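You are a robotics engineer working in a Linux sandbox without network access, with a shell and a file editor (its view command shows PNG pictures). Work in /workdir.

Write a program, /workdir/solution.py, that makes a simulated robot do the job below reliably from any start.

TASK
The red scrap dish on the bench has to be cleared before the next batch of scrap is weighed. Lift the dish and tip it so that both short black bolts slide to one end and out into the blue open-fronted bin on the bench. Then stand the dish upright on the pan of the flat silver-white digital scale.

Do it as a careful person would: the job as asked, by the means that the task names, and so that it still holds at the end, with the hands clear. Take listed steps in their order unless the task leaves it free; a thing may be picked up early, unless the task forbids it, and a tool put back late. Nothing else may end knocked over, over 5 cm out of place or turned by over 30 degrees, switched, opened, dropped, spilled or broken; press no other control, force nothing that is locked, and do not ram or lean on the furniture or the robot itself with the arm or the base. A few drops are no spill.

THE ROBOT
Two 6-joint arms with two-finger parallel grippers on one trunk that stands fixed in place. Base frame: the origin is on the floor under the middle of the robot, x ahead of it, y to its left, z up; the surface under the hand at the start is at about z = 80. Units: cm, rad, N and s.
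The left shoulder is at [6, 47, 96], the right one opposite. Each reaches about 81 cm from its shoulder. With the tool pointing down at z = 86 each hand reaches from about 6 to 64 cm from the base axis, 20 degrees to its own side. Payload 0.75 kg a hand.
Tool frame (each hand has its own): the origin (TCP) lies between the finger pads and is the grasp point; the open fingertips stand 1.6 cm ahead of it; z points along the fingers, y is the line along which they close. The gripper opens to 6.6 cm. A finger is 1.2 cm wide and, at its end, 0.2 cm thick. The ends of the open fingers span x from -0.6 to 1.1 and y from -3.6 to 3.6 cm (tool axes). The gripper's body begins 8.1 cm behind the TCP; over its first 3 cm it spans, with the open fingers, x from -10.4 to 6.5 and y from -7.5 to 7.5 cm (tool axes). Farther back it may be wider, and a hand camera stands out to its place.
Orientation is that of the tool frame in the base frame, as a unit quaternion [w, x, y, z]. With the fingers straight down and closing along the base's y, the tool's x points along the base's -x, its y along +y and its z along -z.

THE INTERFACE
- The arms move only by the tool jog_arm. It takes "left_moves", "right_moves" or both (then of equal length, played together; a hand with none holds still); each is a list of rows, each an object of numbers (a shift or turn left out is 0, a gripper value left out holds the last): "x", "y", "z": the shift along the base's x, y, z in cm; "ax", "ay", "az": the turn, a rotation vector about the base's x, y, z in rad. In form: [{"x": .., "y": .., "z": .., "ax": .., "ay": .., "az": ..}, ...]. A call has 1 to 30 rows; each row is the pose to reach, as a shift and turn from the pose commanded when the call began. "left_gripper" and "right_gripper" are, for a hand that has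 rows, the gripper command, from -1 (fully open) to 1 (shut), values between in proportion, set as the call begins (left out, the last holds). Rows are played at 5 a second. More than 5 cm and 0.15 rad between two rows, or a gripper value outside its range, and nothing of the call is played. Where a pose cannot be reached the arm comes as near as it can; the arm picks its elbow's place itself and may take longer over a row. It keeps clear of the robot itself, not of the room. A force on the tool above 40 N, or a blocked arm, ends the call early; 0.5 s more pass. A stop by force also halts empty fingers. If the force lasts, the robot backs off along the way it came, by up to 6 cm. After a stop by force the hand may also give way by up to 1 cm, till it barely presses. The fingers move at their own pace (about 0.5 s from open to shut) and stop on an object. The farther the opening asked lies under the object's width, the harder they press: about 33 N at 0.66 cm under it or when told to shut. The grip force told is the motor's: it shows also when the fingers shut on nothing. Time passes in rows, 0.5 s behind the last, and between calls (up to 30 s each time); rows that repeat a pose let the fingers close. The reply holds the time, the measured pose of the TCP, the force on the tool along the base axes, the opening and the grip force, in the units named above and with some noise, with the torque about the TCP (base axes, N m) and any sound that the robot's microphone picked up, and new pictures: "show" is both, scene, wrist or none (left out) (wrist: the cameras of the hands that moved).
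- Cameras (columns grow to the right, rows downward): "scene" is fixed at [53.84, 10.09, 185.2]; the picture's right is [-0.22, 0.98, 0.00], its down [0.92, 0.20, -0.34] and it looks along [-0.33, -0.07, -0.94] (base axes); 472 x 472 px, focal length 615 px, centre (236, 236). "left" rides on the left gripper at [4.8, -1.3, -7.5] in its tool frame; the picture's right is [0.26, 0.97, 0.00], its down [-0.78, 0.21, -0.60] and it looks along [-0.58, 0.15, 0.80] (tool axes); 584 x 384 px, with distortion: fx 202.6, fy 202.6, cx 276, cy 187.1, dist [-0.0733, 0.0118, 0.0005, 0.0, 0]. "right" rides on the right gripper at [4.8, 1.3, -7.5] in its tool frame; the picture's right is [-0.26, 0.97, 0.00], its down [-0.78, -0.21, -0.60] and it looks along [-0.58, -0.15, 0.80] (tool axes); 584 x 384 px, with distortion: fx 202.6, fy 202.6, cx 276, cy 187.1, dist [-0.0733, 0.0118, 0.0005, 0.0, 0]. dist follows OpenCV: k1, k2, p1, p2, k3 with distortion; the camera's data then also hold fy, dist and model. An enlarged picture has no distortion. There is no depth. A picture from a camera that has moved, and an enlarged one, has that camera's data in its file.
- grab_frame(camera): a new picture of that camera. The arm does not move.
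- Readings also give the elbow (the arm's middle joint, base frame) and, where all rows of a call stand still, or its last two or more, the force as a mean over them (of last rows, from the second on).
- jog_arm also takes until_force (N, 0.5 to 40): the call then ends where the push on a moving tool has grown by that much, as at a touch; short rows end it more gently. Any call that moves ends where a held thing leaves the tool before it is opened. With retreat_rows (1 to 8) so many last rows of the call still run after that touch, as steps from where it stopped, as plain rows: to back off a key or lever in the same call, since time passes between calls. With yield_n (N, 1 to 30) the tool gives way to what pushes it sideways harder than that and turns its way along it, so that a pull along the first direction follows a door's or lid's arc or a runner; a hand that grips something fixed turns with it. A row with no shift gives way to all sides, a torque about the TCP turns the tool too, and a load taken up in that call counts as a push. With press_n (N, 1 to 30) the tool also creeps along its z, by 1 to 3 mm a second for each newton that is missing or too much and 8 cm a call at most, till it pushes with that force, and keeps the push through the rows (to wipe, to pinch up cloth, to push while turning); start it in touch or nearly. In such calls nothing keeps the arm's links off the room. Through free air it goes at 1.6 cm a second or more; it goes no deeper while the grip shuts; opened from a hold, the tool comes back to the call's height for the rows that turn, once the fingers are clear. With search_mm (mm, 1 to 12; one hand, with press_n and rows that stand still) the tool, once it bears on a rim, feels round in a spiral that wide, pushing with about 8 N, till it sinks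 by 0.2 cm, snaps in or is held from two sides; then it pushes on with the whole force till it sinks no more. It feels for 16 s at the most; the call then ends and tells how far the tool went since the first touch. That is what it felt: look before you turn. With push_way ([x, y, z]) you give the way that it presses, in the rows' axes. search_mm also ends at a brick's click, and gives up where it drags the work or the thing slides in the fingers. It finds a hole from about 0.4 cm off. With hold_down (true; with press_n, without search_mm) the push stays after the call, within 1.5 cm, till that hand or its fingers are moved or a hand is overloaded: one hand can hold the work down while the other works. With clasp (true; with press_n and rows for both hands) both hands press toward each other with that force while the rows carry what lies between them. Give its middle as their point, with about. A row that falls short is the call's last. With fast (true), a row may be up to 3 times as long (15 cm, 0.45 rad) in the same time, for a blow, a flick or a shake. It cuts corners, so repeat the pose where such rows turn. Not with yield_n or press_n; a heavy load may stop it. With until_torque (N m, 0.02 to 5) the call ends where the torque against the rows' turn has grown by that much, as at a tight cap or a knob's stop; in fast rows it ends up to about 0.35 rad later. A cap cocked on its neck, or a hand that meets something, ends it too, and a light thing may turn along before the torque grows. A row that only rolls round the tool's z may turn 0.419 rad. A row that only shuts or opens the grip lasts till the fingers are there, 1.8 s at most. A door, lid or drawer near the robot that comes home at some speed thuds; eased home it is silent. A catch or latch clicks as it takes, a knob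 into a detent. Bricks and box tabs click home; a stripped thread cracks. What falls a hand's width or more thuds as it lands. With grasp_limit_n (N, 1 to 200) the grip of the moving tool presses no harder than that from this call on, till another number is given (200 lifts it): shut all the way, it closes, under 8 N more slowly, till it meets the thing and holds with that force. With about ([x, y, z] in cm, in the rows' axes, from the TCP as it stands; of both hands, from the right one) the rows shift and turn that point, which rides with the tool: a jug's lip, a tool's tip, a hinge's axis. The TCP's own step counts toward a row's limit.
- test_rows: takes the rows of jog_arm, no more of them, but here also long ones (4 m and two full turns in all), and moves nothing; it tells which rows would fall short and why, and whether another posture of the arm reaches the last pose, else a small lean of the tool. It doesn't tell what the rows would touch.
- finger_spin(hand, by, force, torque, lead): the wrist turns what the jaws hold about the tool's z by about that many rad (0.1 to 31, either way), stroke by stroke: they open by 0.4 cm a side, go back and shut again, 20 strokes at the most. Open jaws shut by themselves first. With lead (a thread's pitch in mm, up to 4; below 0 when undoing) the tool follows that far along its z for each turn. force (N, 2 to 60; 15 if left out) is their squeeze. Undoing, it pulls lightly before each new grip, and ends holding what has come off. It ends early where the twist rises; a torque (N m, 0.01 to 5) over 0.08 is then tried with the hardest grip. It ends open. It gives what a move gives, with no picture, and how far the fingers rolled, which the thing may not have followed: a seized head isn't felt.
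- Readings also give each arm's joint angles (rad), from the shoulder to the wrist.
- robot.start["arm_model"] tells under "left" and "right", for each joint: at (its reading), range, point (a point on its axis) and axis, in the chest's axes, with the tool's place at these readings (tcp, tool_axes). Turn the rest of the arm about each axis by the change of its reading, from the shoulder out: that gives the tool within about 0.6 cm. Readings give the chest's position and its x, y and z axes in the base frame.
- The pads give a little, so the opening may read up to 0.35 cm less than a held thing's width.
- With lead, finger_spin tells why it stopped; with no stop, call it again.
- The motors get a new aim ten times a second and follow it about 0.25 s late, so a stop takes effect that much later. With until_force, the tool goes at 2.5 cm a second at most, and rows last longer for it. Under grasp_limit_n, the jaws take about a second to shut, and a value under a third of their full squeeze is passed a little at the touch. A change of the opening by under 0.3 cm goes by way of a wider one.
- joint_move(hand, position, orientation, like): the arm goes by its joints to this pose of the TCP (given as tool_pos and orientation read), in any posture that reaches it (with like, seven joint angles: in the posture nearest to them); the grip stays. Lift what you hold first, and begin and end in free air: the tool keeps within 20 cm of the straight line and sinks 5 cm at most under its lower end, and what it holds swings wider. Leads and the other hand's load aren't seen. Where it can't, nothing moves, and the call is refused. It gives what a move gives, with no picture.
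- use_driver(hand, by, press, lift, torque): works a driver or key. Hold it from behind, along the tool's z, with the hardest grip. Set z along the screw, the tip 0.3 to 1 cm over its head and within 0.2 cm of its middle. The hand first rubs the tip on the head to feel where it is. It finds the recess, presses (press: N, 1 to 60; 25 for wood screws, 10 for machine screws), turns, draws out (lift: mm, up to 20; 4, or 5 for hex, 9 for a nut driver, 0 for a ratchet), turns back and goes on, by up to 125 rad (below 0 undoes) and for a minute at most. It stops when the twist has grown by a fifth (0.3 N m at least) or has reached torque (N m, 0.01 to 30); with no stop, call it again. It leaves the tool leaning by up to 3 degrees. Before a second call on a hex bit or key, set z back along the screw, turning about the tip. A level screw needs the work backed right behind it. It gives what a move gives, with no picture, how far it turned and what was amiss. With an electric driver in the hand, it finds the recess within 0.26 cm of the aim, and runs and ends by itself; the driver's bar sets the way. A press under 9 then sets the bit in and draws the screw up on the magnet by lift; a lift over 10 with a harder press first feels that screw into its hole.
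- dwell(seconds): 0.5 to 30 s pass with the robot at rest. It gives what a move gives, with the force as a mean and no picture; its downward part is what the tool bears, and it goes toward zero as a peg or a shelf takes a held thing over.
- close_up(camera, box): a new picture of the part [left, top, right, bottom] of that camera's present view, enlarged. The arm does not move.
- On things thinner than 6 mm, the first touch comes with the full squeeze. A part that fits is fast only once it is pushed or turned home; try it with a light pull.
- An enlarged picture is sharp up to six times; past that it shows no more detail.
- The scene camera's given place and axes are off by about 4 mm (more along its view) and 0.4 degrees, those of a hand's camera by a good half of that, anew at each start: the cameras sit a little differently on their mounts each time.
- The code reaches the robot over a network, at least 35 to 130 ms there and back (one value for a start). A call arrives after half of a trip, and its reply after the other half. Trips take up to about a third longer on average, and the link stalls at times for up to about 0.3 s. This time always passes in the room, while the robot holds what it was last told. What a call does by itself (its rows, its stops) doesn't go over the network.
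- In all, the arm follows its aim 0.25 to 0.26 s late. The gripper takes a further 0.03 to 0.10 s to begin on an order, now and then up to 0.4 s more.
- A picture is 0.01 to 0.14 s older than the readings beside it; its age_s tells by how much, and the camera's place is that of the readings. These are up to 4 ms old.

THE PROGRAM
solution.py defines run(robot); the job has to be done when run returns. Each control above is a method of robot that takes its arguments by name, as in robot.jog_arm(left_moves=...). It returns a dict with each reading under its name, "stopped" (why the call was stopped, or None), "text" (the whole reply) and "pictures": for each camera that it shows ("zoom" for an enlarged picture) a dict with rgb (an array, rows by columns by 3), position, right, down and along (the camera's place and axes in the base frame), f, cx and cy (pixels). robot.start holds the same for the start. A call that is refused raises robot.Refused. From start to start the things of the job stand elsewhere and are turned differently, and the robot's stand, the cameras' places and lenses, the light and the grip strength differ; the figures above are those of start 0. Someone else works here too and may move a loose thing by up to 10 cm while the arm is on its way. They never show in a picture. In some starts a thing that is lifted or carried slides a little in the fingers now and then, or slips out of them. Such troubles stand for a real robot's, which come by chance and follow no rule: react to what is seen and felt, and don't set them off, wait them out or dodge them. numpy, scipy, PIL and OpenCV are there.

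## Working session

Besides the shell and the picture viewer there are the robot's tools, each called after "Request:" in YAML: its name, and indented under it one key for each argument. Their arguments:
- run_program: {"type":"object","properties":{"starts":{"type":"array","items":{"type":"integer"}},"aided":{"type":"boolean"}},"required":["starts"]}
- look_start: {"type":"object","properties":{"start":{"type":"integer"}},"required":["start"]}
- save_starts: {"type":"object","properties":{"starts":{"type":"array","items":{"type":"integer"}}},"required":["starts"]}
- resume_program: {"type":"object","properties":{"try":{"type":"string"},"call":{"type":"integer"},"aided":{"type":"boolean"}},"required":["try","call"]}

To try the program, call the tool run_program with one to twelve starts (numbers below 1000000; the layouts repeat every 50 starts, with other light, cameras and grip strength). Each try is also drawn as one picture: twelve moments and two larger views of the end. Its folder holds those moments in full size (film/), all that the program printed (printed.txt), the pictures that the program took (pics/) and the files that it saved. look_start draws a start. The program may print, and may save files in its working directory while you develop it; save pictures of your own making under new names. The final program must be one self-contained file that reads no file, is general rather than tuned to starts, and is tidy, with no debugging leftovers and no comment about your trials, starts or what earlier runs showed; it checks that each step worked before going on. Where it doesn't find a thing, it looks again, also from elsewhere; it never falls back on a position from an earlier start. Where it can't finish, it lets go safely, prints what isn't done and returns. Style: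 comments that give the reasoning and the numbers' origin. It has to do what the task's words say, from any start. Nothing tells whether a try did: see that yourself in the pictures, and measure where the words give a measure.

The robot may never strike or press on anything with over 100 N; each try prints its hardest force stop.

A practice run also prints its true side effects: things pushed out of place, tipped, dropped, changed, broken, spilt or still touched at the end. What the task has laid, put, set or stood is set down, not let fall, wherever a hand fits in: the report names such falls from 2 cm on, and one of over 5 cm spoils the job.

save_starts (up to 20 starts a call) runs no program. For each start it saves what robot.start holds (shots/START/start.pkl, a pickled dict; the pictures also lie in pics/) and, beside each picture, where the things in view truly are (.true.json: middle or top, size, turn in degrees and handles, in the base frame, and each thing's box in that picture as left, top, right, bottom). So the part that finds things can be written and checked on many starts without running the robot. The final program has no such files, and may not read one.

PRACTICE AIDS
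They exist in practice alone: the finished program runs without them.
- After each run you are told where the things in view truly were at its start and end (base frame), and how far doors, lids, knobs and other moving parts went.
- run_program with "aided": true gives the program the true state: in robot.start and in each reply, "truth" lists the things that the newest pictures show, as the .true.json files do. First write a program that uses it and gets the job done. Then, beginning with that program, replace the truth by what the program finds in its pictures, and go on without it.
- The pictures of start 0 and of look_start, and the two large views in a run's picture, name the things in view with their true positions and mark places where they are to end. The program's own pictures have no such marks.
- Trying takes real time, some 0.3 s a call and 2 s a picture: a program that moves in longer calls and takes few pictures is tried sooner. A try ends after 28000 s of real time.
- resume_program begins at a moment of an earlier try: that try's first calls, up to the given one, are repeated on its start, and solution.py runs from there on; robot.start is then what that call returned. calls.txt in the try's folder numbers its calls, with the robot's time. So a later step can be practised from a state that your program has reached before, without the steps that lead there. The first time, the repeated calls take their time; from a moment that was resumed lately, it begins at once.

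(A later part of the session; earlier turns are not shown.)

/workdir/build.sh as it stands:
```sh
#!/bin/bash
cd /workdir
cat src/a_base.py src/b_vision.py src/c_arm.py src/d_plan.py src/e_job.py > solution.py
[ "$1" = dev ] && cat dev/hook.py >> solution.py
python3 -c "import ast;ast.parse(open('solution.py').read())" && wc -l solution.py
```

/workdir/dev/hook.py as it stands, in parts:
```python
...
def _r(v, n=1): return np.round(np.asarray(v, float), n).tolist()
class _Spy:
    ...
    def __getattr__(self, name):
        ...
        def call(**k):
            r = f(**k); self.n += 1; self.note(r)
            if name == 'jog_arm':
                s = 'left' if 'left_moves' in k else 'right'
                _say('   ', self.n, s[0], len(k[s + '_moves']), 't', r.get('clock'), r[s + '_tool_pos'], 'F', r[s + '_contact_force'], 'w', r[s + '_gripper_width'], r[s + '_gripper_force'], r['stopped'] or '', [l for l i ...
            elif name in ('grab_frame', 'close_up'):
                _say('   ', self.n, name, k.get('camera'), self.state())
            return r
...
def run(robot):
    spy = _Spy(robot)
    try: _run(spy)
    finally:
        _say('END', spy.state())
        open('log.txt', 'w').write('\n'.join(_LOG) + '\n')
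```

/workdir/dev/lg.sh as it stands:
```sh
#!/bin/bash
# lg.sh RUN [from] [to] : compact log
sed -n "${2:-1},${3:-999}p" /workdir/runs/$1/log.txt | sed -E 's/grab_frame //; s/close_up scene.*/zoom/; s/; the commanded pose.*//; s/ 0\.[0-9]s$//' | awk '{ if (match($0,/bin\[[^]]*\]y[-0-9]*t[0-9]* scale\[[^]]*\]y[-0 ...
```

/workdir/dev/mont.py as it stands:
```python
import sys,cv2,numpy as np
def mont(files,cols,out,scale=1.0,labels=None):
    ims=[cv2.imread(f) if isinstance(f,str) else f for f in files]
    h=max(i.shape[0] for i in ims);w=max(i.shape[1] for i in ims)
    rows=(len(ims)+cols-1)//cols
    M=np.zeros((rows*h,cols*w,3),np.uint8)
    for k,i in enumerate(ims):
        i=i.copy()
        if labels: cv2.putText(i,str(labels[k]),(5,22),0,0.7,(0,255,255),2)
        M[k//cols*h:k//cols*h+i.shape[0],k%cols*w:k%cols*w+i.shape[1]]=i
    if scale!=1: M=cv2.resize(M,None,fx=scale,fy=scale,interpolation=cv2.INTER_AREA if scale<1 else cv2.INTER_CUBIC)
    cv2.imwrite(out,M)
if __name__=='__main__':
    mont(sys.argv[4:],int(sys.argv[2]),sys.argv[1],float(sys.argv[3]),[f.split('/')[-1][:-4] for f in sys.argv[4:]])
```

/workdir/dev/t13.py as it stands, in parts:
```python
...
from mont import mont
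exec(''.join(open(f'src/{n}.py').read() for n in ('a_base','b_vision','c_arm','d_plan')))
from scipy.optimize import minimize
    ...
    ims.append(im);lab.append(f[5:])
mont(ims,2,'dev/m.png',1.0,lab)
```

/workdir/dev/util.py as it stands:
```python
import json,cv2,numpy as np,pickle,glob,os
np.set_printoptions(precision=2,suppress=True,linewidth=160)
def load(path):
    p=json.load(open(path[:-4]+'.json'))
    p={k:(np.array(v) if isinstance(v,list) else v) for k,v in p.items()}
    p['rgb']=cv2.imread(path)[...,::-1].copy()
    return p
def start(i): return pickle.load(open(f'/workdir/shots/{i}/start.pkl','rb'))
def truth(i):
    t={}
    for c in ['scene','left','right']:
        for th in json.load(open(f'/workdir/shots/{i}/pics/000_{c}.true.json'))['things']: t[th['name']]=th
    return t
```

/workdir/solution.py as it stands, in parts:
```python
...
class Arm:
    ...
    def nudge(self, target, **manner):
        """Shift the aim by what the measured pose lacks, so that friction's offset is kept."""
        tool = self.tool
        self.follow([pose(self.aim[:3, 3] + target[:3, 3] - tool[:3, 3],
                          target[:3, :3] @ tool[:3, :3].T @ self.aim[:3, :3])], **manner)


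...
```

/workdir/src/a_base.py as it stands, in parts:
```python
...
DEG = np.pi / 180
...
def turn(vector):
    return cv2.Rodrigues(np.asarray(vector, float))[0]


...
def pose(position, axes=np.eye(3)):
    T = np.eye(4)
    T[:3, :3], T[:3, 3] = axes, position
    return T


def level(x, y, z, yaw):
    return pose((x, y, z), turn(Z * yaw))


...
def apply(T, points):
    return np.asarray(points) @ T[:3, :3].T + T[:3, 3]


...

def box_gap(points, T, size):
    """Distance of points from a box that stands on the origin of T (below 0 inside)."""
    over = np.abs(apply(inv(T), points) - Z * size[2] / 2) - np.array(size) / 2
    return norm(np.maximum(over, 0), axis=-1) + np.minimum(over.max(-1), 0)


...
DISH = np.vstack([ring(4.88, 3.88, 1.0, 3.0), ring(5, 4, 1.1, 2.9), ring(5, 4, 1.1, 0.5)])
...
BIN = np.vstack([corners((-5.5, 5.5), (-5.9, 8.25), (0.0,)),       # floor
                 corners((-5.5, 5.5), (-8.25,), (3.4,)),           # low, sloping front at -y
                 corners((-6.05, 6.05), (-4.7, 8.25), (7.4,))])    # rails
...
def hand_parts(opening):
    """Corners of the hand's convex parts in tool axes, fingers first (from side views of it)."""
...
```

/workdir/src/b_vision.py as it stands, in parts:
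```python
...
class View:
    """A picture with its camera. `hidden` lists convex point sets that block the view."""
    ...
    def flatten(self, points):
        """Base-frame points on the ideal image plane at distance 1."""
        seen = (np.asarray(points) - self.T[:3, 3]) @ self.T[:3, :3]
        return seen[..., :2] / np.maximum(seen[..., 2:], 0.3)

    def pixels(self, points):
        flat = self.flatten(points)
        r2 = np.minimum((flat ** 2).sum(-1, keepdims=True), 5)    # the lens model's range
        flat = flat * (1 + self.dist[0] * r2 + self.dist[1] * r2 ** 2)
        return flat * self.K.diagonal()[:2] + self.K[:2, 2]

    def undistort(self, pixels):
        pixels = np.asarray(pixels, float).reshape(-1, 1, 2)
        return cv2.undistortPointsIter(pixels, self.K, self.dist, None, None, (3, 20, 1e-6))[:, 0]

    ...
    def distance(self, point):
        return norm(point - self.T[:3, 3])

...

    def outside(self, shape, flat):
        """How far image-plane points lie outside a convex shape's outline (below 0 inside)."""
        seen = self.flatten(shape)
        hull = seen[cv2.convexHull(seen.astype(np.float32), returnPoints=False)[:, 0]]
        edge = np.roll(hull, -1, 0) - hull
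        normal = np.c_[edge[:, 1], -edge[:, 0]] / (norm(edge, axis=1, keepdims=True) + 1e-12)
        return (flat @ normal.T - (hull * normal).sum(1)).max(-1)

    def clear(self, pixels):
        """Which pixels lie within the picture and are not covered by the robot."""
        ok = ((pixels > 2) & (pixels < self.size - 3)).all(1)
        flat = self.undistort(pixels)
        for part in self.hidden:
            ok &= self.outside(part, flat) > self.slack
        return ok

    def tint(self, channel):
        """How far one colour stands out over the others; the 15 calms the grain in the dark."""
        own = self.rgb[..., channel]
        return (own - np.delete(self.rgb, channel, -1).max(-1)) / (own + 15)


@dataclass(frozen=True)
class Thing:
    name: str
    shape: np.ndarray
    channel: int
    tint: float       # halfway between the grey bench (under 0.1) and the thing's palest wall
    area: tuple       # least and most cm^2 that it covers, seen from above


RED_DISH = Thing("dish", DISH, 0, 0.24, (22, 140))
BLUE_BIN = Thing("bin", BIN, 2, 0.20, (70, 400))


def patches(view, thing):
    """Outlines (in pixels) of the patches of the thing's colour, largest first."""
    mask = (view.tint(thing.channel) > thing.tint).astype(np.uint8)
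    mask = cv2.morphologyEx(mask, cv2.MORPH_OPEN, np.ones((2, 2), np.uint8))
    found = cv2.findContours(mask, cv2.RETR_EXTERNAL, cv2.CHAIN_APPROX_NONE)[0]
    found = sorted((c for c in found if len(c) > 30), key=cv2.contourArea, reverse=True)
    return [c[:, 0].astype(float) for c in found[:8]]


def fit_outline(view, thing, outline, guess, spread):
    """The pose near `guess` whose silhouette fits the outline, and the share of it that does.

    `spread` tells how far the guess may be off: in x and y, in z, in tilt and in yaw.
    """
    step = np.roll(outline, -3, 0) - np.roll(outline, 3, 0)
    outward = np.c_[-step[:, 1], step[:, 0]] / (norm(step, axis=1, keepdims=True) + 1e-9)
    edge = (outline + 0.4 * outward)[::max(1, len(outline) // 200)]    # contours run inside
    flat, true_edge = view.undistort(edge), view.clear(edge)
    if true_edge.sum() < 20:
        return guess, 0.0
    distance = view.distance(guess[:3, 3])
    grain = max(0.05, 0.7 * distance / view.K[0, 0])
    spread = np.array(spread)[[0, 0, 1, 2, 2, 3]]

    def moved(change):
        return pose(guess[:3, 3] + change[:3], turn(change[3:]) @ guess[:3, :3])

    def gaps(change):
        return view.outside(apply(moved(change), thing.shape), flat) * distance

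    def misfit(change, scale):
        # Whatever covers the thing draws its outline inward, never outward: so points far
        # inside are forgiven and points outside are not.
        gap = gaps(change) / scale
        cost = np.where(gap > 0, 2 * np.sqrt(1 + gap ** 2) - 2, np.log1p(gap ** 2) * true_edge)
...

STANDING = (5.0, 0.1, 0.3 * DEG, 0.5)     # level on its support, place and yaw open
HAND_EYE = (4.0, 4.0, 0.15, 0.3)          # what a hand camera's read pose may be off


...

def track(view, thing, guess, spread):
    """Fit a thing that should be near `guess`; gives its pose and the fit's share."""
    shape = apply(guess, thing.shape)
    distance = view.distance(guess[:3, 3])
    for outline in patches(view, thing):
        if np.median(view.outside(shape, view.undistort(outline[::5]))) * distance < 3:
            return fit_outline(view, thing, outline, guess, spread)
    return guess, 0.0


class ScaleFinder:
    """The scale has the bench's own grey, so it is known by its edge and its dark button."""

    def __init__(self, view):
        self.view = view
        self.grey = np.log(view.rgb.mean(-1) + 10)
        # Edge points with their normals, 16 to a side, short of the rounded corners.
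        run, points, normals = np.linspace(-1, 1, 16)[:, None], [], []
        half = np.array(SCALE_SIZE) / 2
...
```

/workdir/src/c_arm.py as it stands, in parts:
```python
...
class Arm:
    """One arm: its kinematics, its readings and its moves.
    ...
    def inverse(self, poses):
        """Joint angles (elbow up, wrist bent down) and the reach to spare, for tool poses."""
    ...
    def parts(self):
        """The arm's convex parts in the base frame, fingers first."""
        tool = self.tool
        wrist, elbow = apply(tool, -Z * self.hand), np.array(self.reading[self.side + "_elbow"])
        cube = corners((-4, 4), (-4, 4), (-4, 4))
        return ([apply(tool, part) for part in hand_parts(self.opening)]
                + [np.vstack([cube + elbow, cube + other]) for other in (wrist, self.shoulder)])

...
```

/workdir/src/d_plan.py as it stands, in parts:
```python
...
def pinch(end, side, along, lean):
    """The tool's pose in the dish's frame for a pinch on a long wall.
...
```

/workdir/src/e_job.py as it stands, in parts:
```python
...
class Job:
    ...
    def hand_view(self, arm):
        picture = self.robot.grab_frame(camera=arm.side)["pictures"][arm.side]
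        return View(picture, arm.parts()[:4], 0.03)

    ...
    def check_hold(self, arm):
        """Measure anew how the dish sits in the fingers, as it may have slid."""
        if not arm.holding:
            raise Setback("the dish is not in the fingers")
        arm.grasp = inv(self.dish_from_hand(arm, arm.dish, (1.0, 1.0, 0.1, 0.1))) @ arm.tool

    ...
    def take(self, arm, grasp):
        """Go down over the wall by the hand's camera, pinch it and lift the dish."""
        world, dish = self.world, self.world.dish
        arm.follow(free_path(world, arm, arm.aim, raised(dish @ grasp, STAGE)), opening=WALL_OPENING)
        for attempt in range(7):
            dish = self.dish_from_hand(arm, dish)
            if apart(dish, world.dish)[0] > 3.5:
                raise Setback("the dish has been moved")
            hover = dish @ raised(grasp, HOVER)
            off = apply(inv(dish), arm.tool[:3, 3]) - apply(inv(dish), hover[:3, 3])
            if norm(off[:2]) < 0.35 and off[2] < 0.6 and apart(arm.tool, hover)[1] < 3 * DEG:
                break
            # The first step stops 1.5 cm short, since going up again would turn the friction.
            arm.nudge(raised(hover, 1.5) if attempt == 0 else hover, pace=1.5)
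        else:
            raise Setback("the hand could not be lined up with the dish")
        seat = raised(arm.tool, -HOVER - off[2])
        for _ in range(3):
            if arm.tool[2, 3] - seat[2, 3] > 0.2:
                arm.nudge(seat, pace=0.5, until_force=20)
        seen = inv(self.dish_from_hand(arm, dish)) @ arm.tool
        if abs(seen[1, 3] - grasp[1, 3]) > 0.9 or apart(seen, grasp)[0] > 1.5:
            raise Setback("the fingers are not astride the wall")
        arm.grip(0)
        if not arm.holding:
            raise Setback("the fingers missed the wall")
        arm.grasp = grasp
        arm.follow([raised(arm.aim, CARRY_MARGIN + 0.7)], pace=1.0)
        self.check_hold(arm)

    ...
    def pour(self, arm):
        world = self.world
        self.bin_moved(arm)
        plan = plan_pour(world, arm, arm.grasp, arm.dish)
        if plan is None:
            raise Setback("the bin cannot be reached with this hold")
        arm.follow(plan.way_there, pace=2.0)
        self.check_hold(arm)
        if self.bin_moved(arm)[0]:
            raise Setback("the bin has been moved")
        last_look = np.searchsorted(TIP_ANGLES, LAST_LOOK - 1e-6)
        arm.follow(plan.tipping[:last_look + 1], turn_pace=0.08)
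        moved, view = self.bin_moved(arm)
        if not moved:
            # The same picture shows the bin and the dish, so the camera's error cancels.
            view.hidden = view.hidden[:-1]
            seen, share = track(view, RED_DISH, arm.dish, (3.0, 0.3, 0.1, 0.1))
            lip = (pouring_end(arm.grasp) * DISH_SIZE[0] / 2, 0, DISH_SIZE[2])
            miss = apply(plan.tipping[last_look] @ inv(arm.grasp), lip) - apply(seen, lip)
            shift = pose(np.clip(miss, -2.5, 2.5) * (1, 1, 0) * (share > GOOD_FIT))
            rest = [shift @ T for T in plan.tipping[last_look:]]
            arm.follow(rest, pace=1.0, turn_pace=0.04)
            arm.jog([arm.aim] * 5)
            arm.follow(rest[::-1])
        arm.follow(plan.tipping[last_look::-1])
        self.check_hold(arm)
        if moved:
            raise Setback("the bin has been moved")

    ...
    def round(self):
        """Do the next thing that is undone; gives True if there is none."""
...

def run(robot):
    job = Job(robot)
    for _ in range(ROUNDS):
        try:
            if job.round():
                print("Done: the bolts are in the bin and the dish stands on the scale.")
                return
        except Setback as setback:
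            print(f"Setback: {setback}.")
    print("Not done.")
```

```bash
cd /workdir && python3 - <<'EOF'
p='src/b_vision.py';s=open(p).read()
old=s[s.index("    def clear(self, pixels):"):s.index("def patches(view, thing):")]
new='''    def clear(self, pixels):
        """Which pixels lie within the picture and are not covered by the robot."""
        flat, covered = self.undistort(pixels), np.zeros(len(pixels), bool)
        for part in self.hidden:
            covered |= self.outside(part, flat) < self.slack
        return ((pixels > 2) & (pixels < self.size - 3)).all(1) & ~(covered & self.opaque(pixels))

    def opaque(self, pixels):
        return True

    def excess(self, channel):
        """How far one colour stands out over the others, in grey levels."""
        return self.rgb[..., channel] - np.delete(self.rgb, channel, -1).max(-1)

    def tint(self, channel):
        """The same as a share of the brightness; the 15 calms the grain in the dark."""
        return self.excess(channel) / (self.rgb[..., channel] + 15)


class HandView(View):
    """The fingers are so near the lens that its mount's play shifts them by 30 pixels.
    So they are given a wide outline, of which only the dark grey part counts as finger."""

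    def opaque(self, pixels):
        dark = (self.rgb.max(-1) < 130) & (self.excess(0) < RED_DISH.excess)
        columns, rows = np.clip(pixels, 0, self.size - 1).astype(int).T
        return cv2.dilate(dark.astype(np.uint8), np.ones((7, 7), np.uint8))[rows, columns] > 0


@dataclass(frozen=True)
class Thing:
    name: str
    shape: np.ndarray
    channel: int
    tint: float       # halfway between the grey bench (under 0.1) and the thing's palest wall
    excess: float     # more than its reflection on the fingers (25 for the dish) shows
    area: tuple       # least and most cm^2 that it covers, seen from above


RED_DISH = Thing("dish", DISH, 0, 0.24, 38, (22, 140))
BLUE_BIN = Thing("bin", BIN, 2, 0.20, 8, (70, 400))


'''
s=s.replace(old,new)
s=s.replace('''    mask = (view.tint(thing.channel) > thing.tint).astype(np.uint8)
    mask = cv2.morphologyEx(mask, cv2.MORPH_OPEN''','''    mask = (view.tint(thing.channel) > thing.tint) & (view.excess(thing.channel) > thing.excess)
    mask = cv2.morphologyEx(mask.astype(np.uint8), cv2.MORPH_OPEN''')
s=s.replace('''    `spread` tells how far the guess may be off: in x and y, in z, in tilt and in yaw.
''','''    `spread` tells how far the guess may be off along and about the thing's own x, y and z.
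''')
s=s.replace('''    spread = np.array(spread)[[0, 0, 1, 2, 2, 3]]

    def moved(change):
        return pose(guess[:3, 3] + change[:3], turn(change[3:]) @ guess[:3, :3])
''','''
    def moved(change):
        return guess @ pose(change[:3], turn(change[3:]))
''')
s=s.replace('''STANDING = (5.0, 0.1, 0.3 * DEG, 0.5)     # level on its support, place and yaw open
HAND_EYE = (4.0, 4.0, 0.15, 0.3)          # what a hand camera's read pose may be off
''','''STANDING = (5.0, 5.0, 0.05, 0.005, 0.005, 0.5)    # level on its support, place and yaw open
HAND_EYE = (4.0, 4.0, 4.0, 0.15, 0.15, 0.3)       # what a hand camera's read pose may be off
PINCHED = (1.0, 0.15, 0.6, 0.03, 0.2, 0.03)       # a pinched wall can only slide in its plane
IN_AIR = (3.0, 3.0, 3.0, 0.1, 0.1, 0.1)
''')
open(p,'w').write(s)
p='src/e_job.py';s=open(p).read()
s=s.replace("return View(picture, arm.parts()[:4], 0.03)","return HandView(picture, arm.parts()[:4], 0.1)")
s=s.replace("(1.0, 1.0, 0.1, 0.1)","PINCHED").replace("(3.0, 0.3, 0.1, 0.1)","IN_AIR")
open(p,'w').write(s)
p='dev/hook.py';s=open(p).read()
s=s.replace("""'w', r[s + '_gripper_width']""","""'q', _r(np.array(r[s + '_joint angles'])[4:], 2), 'w', r[s + '_gripper_width']""")
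open(p,'w').write(s)
EOF
cat > dev/t12.py <<'EOF'
import sys,time;sys.path.insert(0,'dev')
from util import *
from mont import mont
exec(''.join(open(f'src/{n}.py').read() for n in ('a_base','b_vision','c_arm','d_plan')))
ims=[];lab=[]
def tool_of(v,side):
    s=1 if side=='left' else -1
    C=pose([4.8,-1.3*s,-7.5],Rotation.from_matrix(np.c_[[.26*s,.97,0],[-.78,.21*s,-.6],[-.58,.15*s,.8]]).as_matrix())
    return v.T@inv(C)
def _G(G): return f"{G[:3, 3]} lean {np.degrees(np.arctan2(G[0, 2], -G[2, 2])):.0f} roll {np.degrees(np.arcsin(G[1, 2])):.0f} twist {np.degrees(np.arcsin(G[1, 0])):.0f}"
for a in sys.argv[1:]:
    f,op,g=a.split(':');op=float(op);g=[float(x) for x in g.split('_')];G=pinch(g[0],g[1],g[2],g[3]*DEG)
    p=load(f);v=View(p);T=tool_of(v,'left' if 'left' in f else 'right')
    v=HandView(p,[apply(T,q) for q in hand_parts(op)[:4]],0.1)
    im=p['rgb'][...,::-1].copy()
    for o in patches(v,RED_DISH):
        ok=v.clear(o)
        for q,k in zip(o.astype(int),ok): im[q[1],q[0]]=(0,255,0) if k else (0,255,255)
    for sp in (PINCHED,HAND_EYE):
        D,sh=track(v,RED_DISH,T@inv(G),sp);print(f[-14:],_G(inv(D)@T),round(sh,2))
    for q in v.pixels(apply(D,DISH[:20])): cv2.circle(im,tuple(q.astype(int)),2,(255,0,0),-1)
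    ims.append(im);lab.append(f[5:])
mont(ims,2,'dev/m.png',1.0,lab)
EOF
python3 dev/t12.py runs/009_start1/pics/{014_left.png:2.4,018_left.png:0.2,023_left.png:0.2,033_left.png:0.2}:-1_1_-1.5_30 runs/009_start1/pics/{078_right.png:2.4,085_right.png:0.2}:1_1_-1.5_30
```

```text
s/014_left.png [1.38 4.03 2.44] lean -31 roll 0 twist 1 0.97
s/014_left.png [1.39 4.03 2.46] lean -31 roll 0 twist 1 0.97
s/018_left.png [1.4  3.63 2.48] lean -30 roll 1 twist 0 0.72
s/018_left.png [1.4  3.62 2.48] lean -30 roll 1 twist 0 0.72
s/023_left.png [1.37 3.63 2.4 ] lean -30 roll -0 twist 1 0.9
s/023_left.png [1.32 3.65 2.32] lean -30 roll -1 twist 1 0.9
s/033_left.png [1.36 3.64 2.41] lean -30 roll -0 twist 0 1.0
s/033_left.png [1.33 3.65 2.35] lean -30 roll -1 twist 1 1.0
/078_right.png [-1.76  3.88  2.63] lean 32 roll 0 twist -0 0.85
/078_right.png [-1.76  3.88  2.64] lean 32 roll 1 twist -0 0.85
/085_right.png [-1.75  3.88  2.46] lean 31 roll -1 twist 0 1.0
/085_right.png [-1.72  3.89  2.44] lean 31 roll -1 twist 0 1.0
```

View /workdir/dev/m.png

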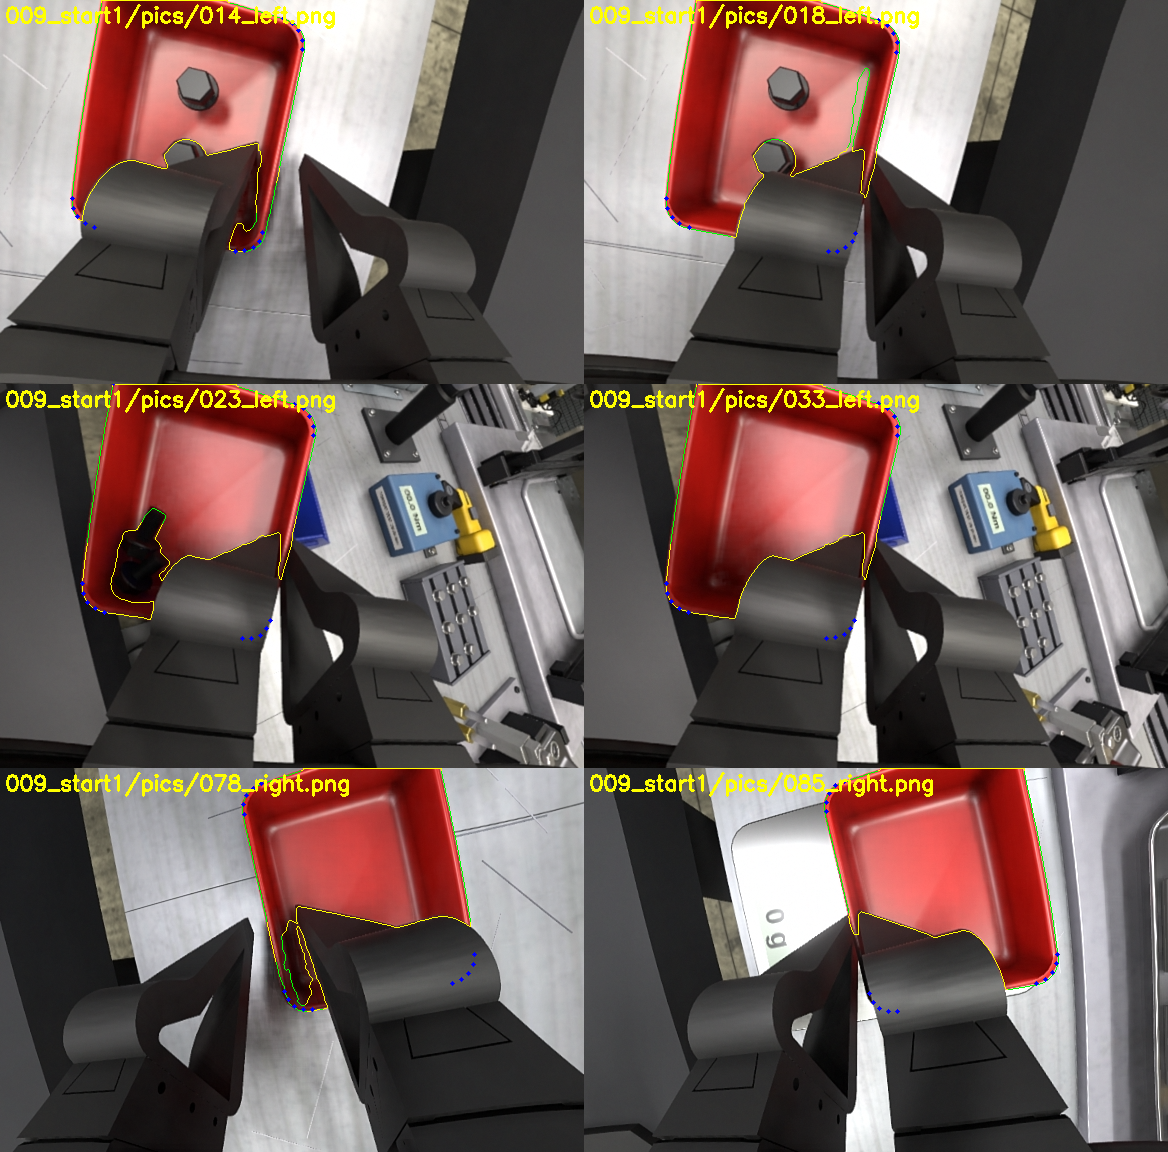

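```bash
cd /workdir && python3 - <<'EOF'
p='src/b_vision.py';s=open(p).read()
old=s[s.index("def track(view, thing, guess, spread):"):s.index("class ScaleFinder:")]
new='''def track(view, thing, guess, spread):
    """Fit a thing that should be near `guess`; gives its pose and the fit's share."""
    shape = view.flatten(apply(guess, thing.shape))
    for outline in patches(view, thing):
        flat = view.undistort(outline)
        if np.median(outside(shape, flat)) * view.distance(guess[:3, 3]) < 3:
            # Bays in the outline are highlights, bolts or the robot, never the thing's edge.
            return fit_outline(view, thing, outline[outside(flat, flat) * view.K[0, 0] > -4],
                               guess, spread)
    return guess, 0.0


'''
s=s.replace(old,new)
old=s[s.index("    def outside(self, shape, flat):"):s.index("    def clear(self, pixels):")]
s=s.replace(old,'')
s=s.replace("covered |= self.outside(part, flat) < self.slack","covered |= outside(self.flatten(part), flat) < self.slack")
s=s.replace("return view.outside(apply(moved(change), thing.shape), flat) * distance","return outside(view.flatten(apply(moved(change), thing.shape)), flat) * distance")
open(p,'w').write(s)
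p='src/a_base.py';s=open(p).read()
s=s.replace('''def box_gap(points, T, size):''','''def outside(shape, points):
    """How far 2-D points lie outside the convex hull of a 2-D shape (below 0 inside)."""
    hull = shape[cv2.convexHull(shape.astype(np.float32), returnPoints=False)[:, 0]]
    edge = np.roll(hull, -1, 0) - hull
    normal = np.c_[edge[:, 1], -edge[:, 0]] / (norm(edge, axis=1, keepdims=True) + 1e-12)
    return (points @ normal.T - (hull * normal).sum(1)).max(-1)


def box_gap(points, T, size):''')
open(p,'w').write(s)
EOF
python3 dev/t12.py runs/009_start1/pics/{014_left.png:2.4,018_left.png:0.2,023_left.png:0.2,033_left.png:0.2}:-1_1_-1.5_30 runs/009_start1/pics/{078_right.png:2.4,085_right.png:0.2}:1_1_-1.5_30
cat > dev/t14.py <<'EOF'
import sys,time;sys.path.insert(0,'dev')
from util import *
exec(''.join(open(f'src/{n}.py').read() for n in ('a_base','b_vision','c_arm','d_plan')))
class Rb: pass
rb=Rb();rb.start=start(0);L,R=Arm(rb,'left'),Arm(rb,'right')
print(L.limits)
for x,y in ((35,5),(35,0),(35,-5),(40,5),(40,0),(40,-5)):
  for end,side in ((1,1),(1,-1),(-1,1),(-1,-1)):
    D=level(x,y,80,90*DEG);o=[]
    for lean in (0,10,20,30):
        q,sp=L.inverse([D@pinch(end,side,0,lean*DEG)]);o.append(f"{q[0,3:]} sp{sp[0]:.0f}")
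    if side==1 or x==35 and y==5: print(x,y,end,side,*o)
EOF
python3 dev/t14.py
```

```text
s/014_left.png [1.39 4.03 2.45] lean -31 roll 0 twist 1 1.0
s/014_left.png [1.4  4.02 2.46] lean -31 roll 1 twist 1 1.0
s/018_left.png [1.4  3.63 2.48] lean -30 roll 1 twist 0 1.0
s/018_left.png [1.4  3.63 2.48] lean -30 roll 1 twist 0 1.0
s/023_left.png [1.36 3.64 2.39] lean -30 roll -0 twist 1 1.0
s/023_left.png [1.32 3.65 2.33] lean -30 roll -1 twist 1 1.0
s/033_left.png [1.36 3.64 2.39] lean -30 roll -0 twist 0 1.0
s/033_left.png [1.33 3.65 2.34] lean -30 roll -1 twist 1 1.0
/078_right.png [-1.77  3.88  2.63] lean 32 roll 0 twist -0 1.0
/078_right.png [-1.77  3.88  2.64] lean 32 roll 0 twist -0 1.0
/085_right.png [-1.76  3.88  2.48] lean 31 roll -1 twist 0 1.0
/085_right.png [-1.73  3.89  2.46] lean 31 roll -1 twist 0 1.0
[[-3.05  3.05]
 [-1.82  1.22]
 [ 0.03  3.11]
 [-3.05  3.05]
 [-1.83  2.2 ]
 [-3.05  3.05]]
35 5 1 1 [-0.    1.08 -0.54] sp11 [-0.09  1.31 -0.48] sp8 [-0.16  1.55 -0.45] sp5 [-0.23  1.81 -0.45] sp3
35 5 1 -1 [-0.    1.21 -0.66] sp7 [-0.1   1.45 -0.61] sp4 [-0.19  1.73 -0.59] sp2 [-0.31  2.07 -0.65] sp-1
35 5 -1 1 [-0.    1.08  2.6 ] sp11 [0.13 0.86 2.49] sp14 [0.33 0.66 2.28] sp17 [0.7  0.5  1.91] sp20
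35 5 -1 -1 [-0.    1.21  2.48] sp7 [0.14 0.99 2.37] sp10 [0.33 0.8  2.18] sp12 [0.63 0.66 1.89] sp15
35 0 1 1 [-0.    1.21 -0.49] sp7 [-0.08  1.48 -0.45] sp4 [-0.15  1.8  -0.45] sp1 [-0.24  2.11 -0.49] sp-2
35 0 -1 1 [-0.    1.21  2.65] sp7 [0.11 0.96 2.56] sp10 [0.28 0.73 2.4 ] sp13 [0.58 0.54 2.1 ] sp16
35 -5 1 1 [-0.    1.39 -0.45] sp2 [-0.07  1.83 -0.44] sp-1 [-0.15  1.97 -0.44] sp-4 [-0.22  2.11 -0.45] sp-6
35 -5 -1 1 [-0.    1.39  2.69] sp2 [0.09 1.09 2.63] sp6 [0.23 0.83 2.51] sp9 [0.47 0.61 2.27] sp11
40 5 1 1 [-0.    1.16 -0.62] sp8 [-0.1   1.39 -0.56] sp6 [-0.18  1.65 -0.54] sp3 [-0.28  1.97 -0.58] sp0
40 5 -1 1 [-0.    1.16  2.52] sp8 [0.13 0.94 2.41] sp11 [0.33 0.74 2.21] sp14 [0.65 0.6  1.89] sp16
40 0 1 1 [-0.    1.3  -0.57] sp4 [-0.09  1.6  -0.53] sp1 [-0.18  1.96 -0.55] sp-1 [-0.27  2.09 -0.57] sp-4
40 0 -1 1 [-0.    1.3   2.57] sp4 [0.11 1.05 2.49] sp7 [0.28 0.82 2.33] sp10 [0.56 0.64 2.06] sp13
40 -5 1 1 [-0.    1.61 -0.53] sp0 [-0.09  1.82 -0.51] sp-3 [-0.17  1.96 -0.51] sp-6 [-0.25  2.09 -0.53] sp-8
40 -5 -1 1 [-0.    1.61  2.62] sp0 [0.1  1.21 2.56] sp3 [0.24 0.93 2.44] sp6 [0.46 0.71 2.22] sp9
```

```bash
cd /workdir && python3 - <<'EOF'
p='dev/hook.py';s=open(p).read()
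s=s.replace("def run(robot):\n    spy","""_JOGS = []
_jog = Arm.jog
def _jog2(self, poses, *a, **k):
    q = lambda: np.delete(self.reading[self.side + '_joint angles'], 2)
    q0, aim0 = q(), self.aim
    _jog(self, poses, *a, **k)
    _JOGS.append(dict(side=self.side, q0=q0, q1=q(), cmd=self.inverse([aim0] + list(poses))[0], tool=self.tool, aim=self.aim, qt=self.inverse([self.tool])[0][0], F=self.reading[self.side + '_contact_force']))
Arm.jog = _jog2
def run(robot):
    spy""")
s=s.replace("        open('log.txt'","        _pickle.dump(_JOGS, open('jogs.pkl', 'wb'))\n        open('log.txt'")
open(p,'w').write(s)
p='src/e_job.py';s=open(p).read()
s=s.replace("arm.nudge(seat, pace=0.5, until_force=20)","arm.nudge(seat, pace=0.7)")
open(p,'w').write(s)
EOF
./build.sh dev
```

```text
1186 solution.py
```

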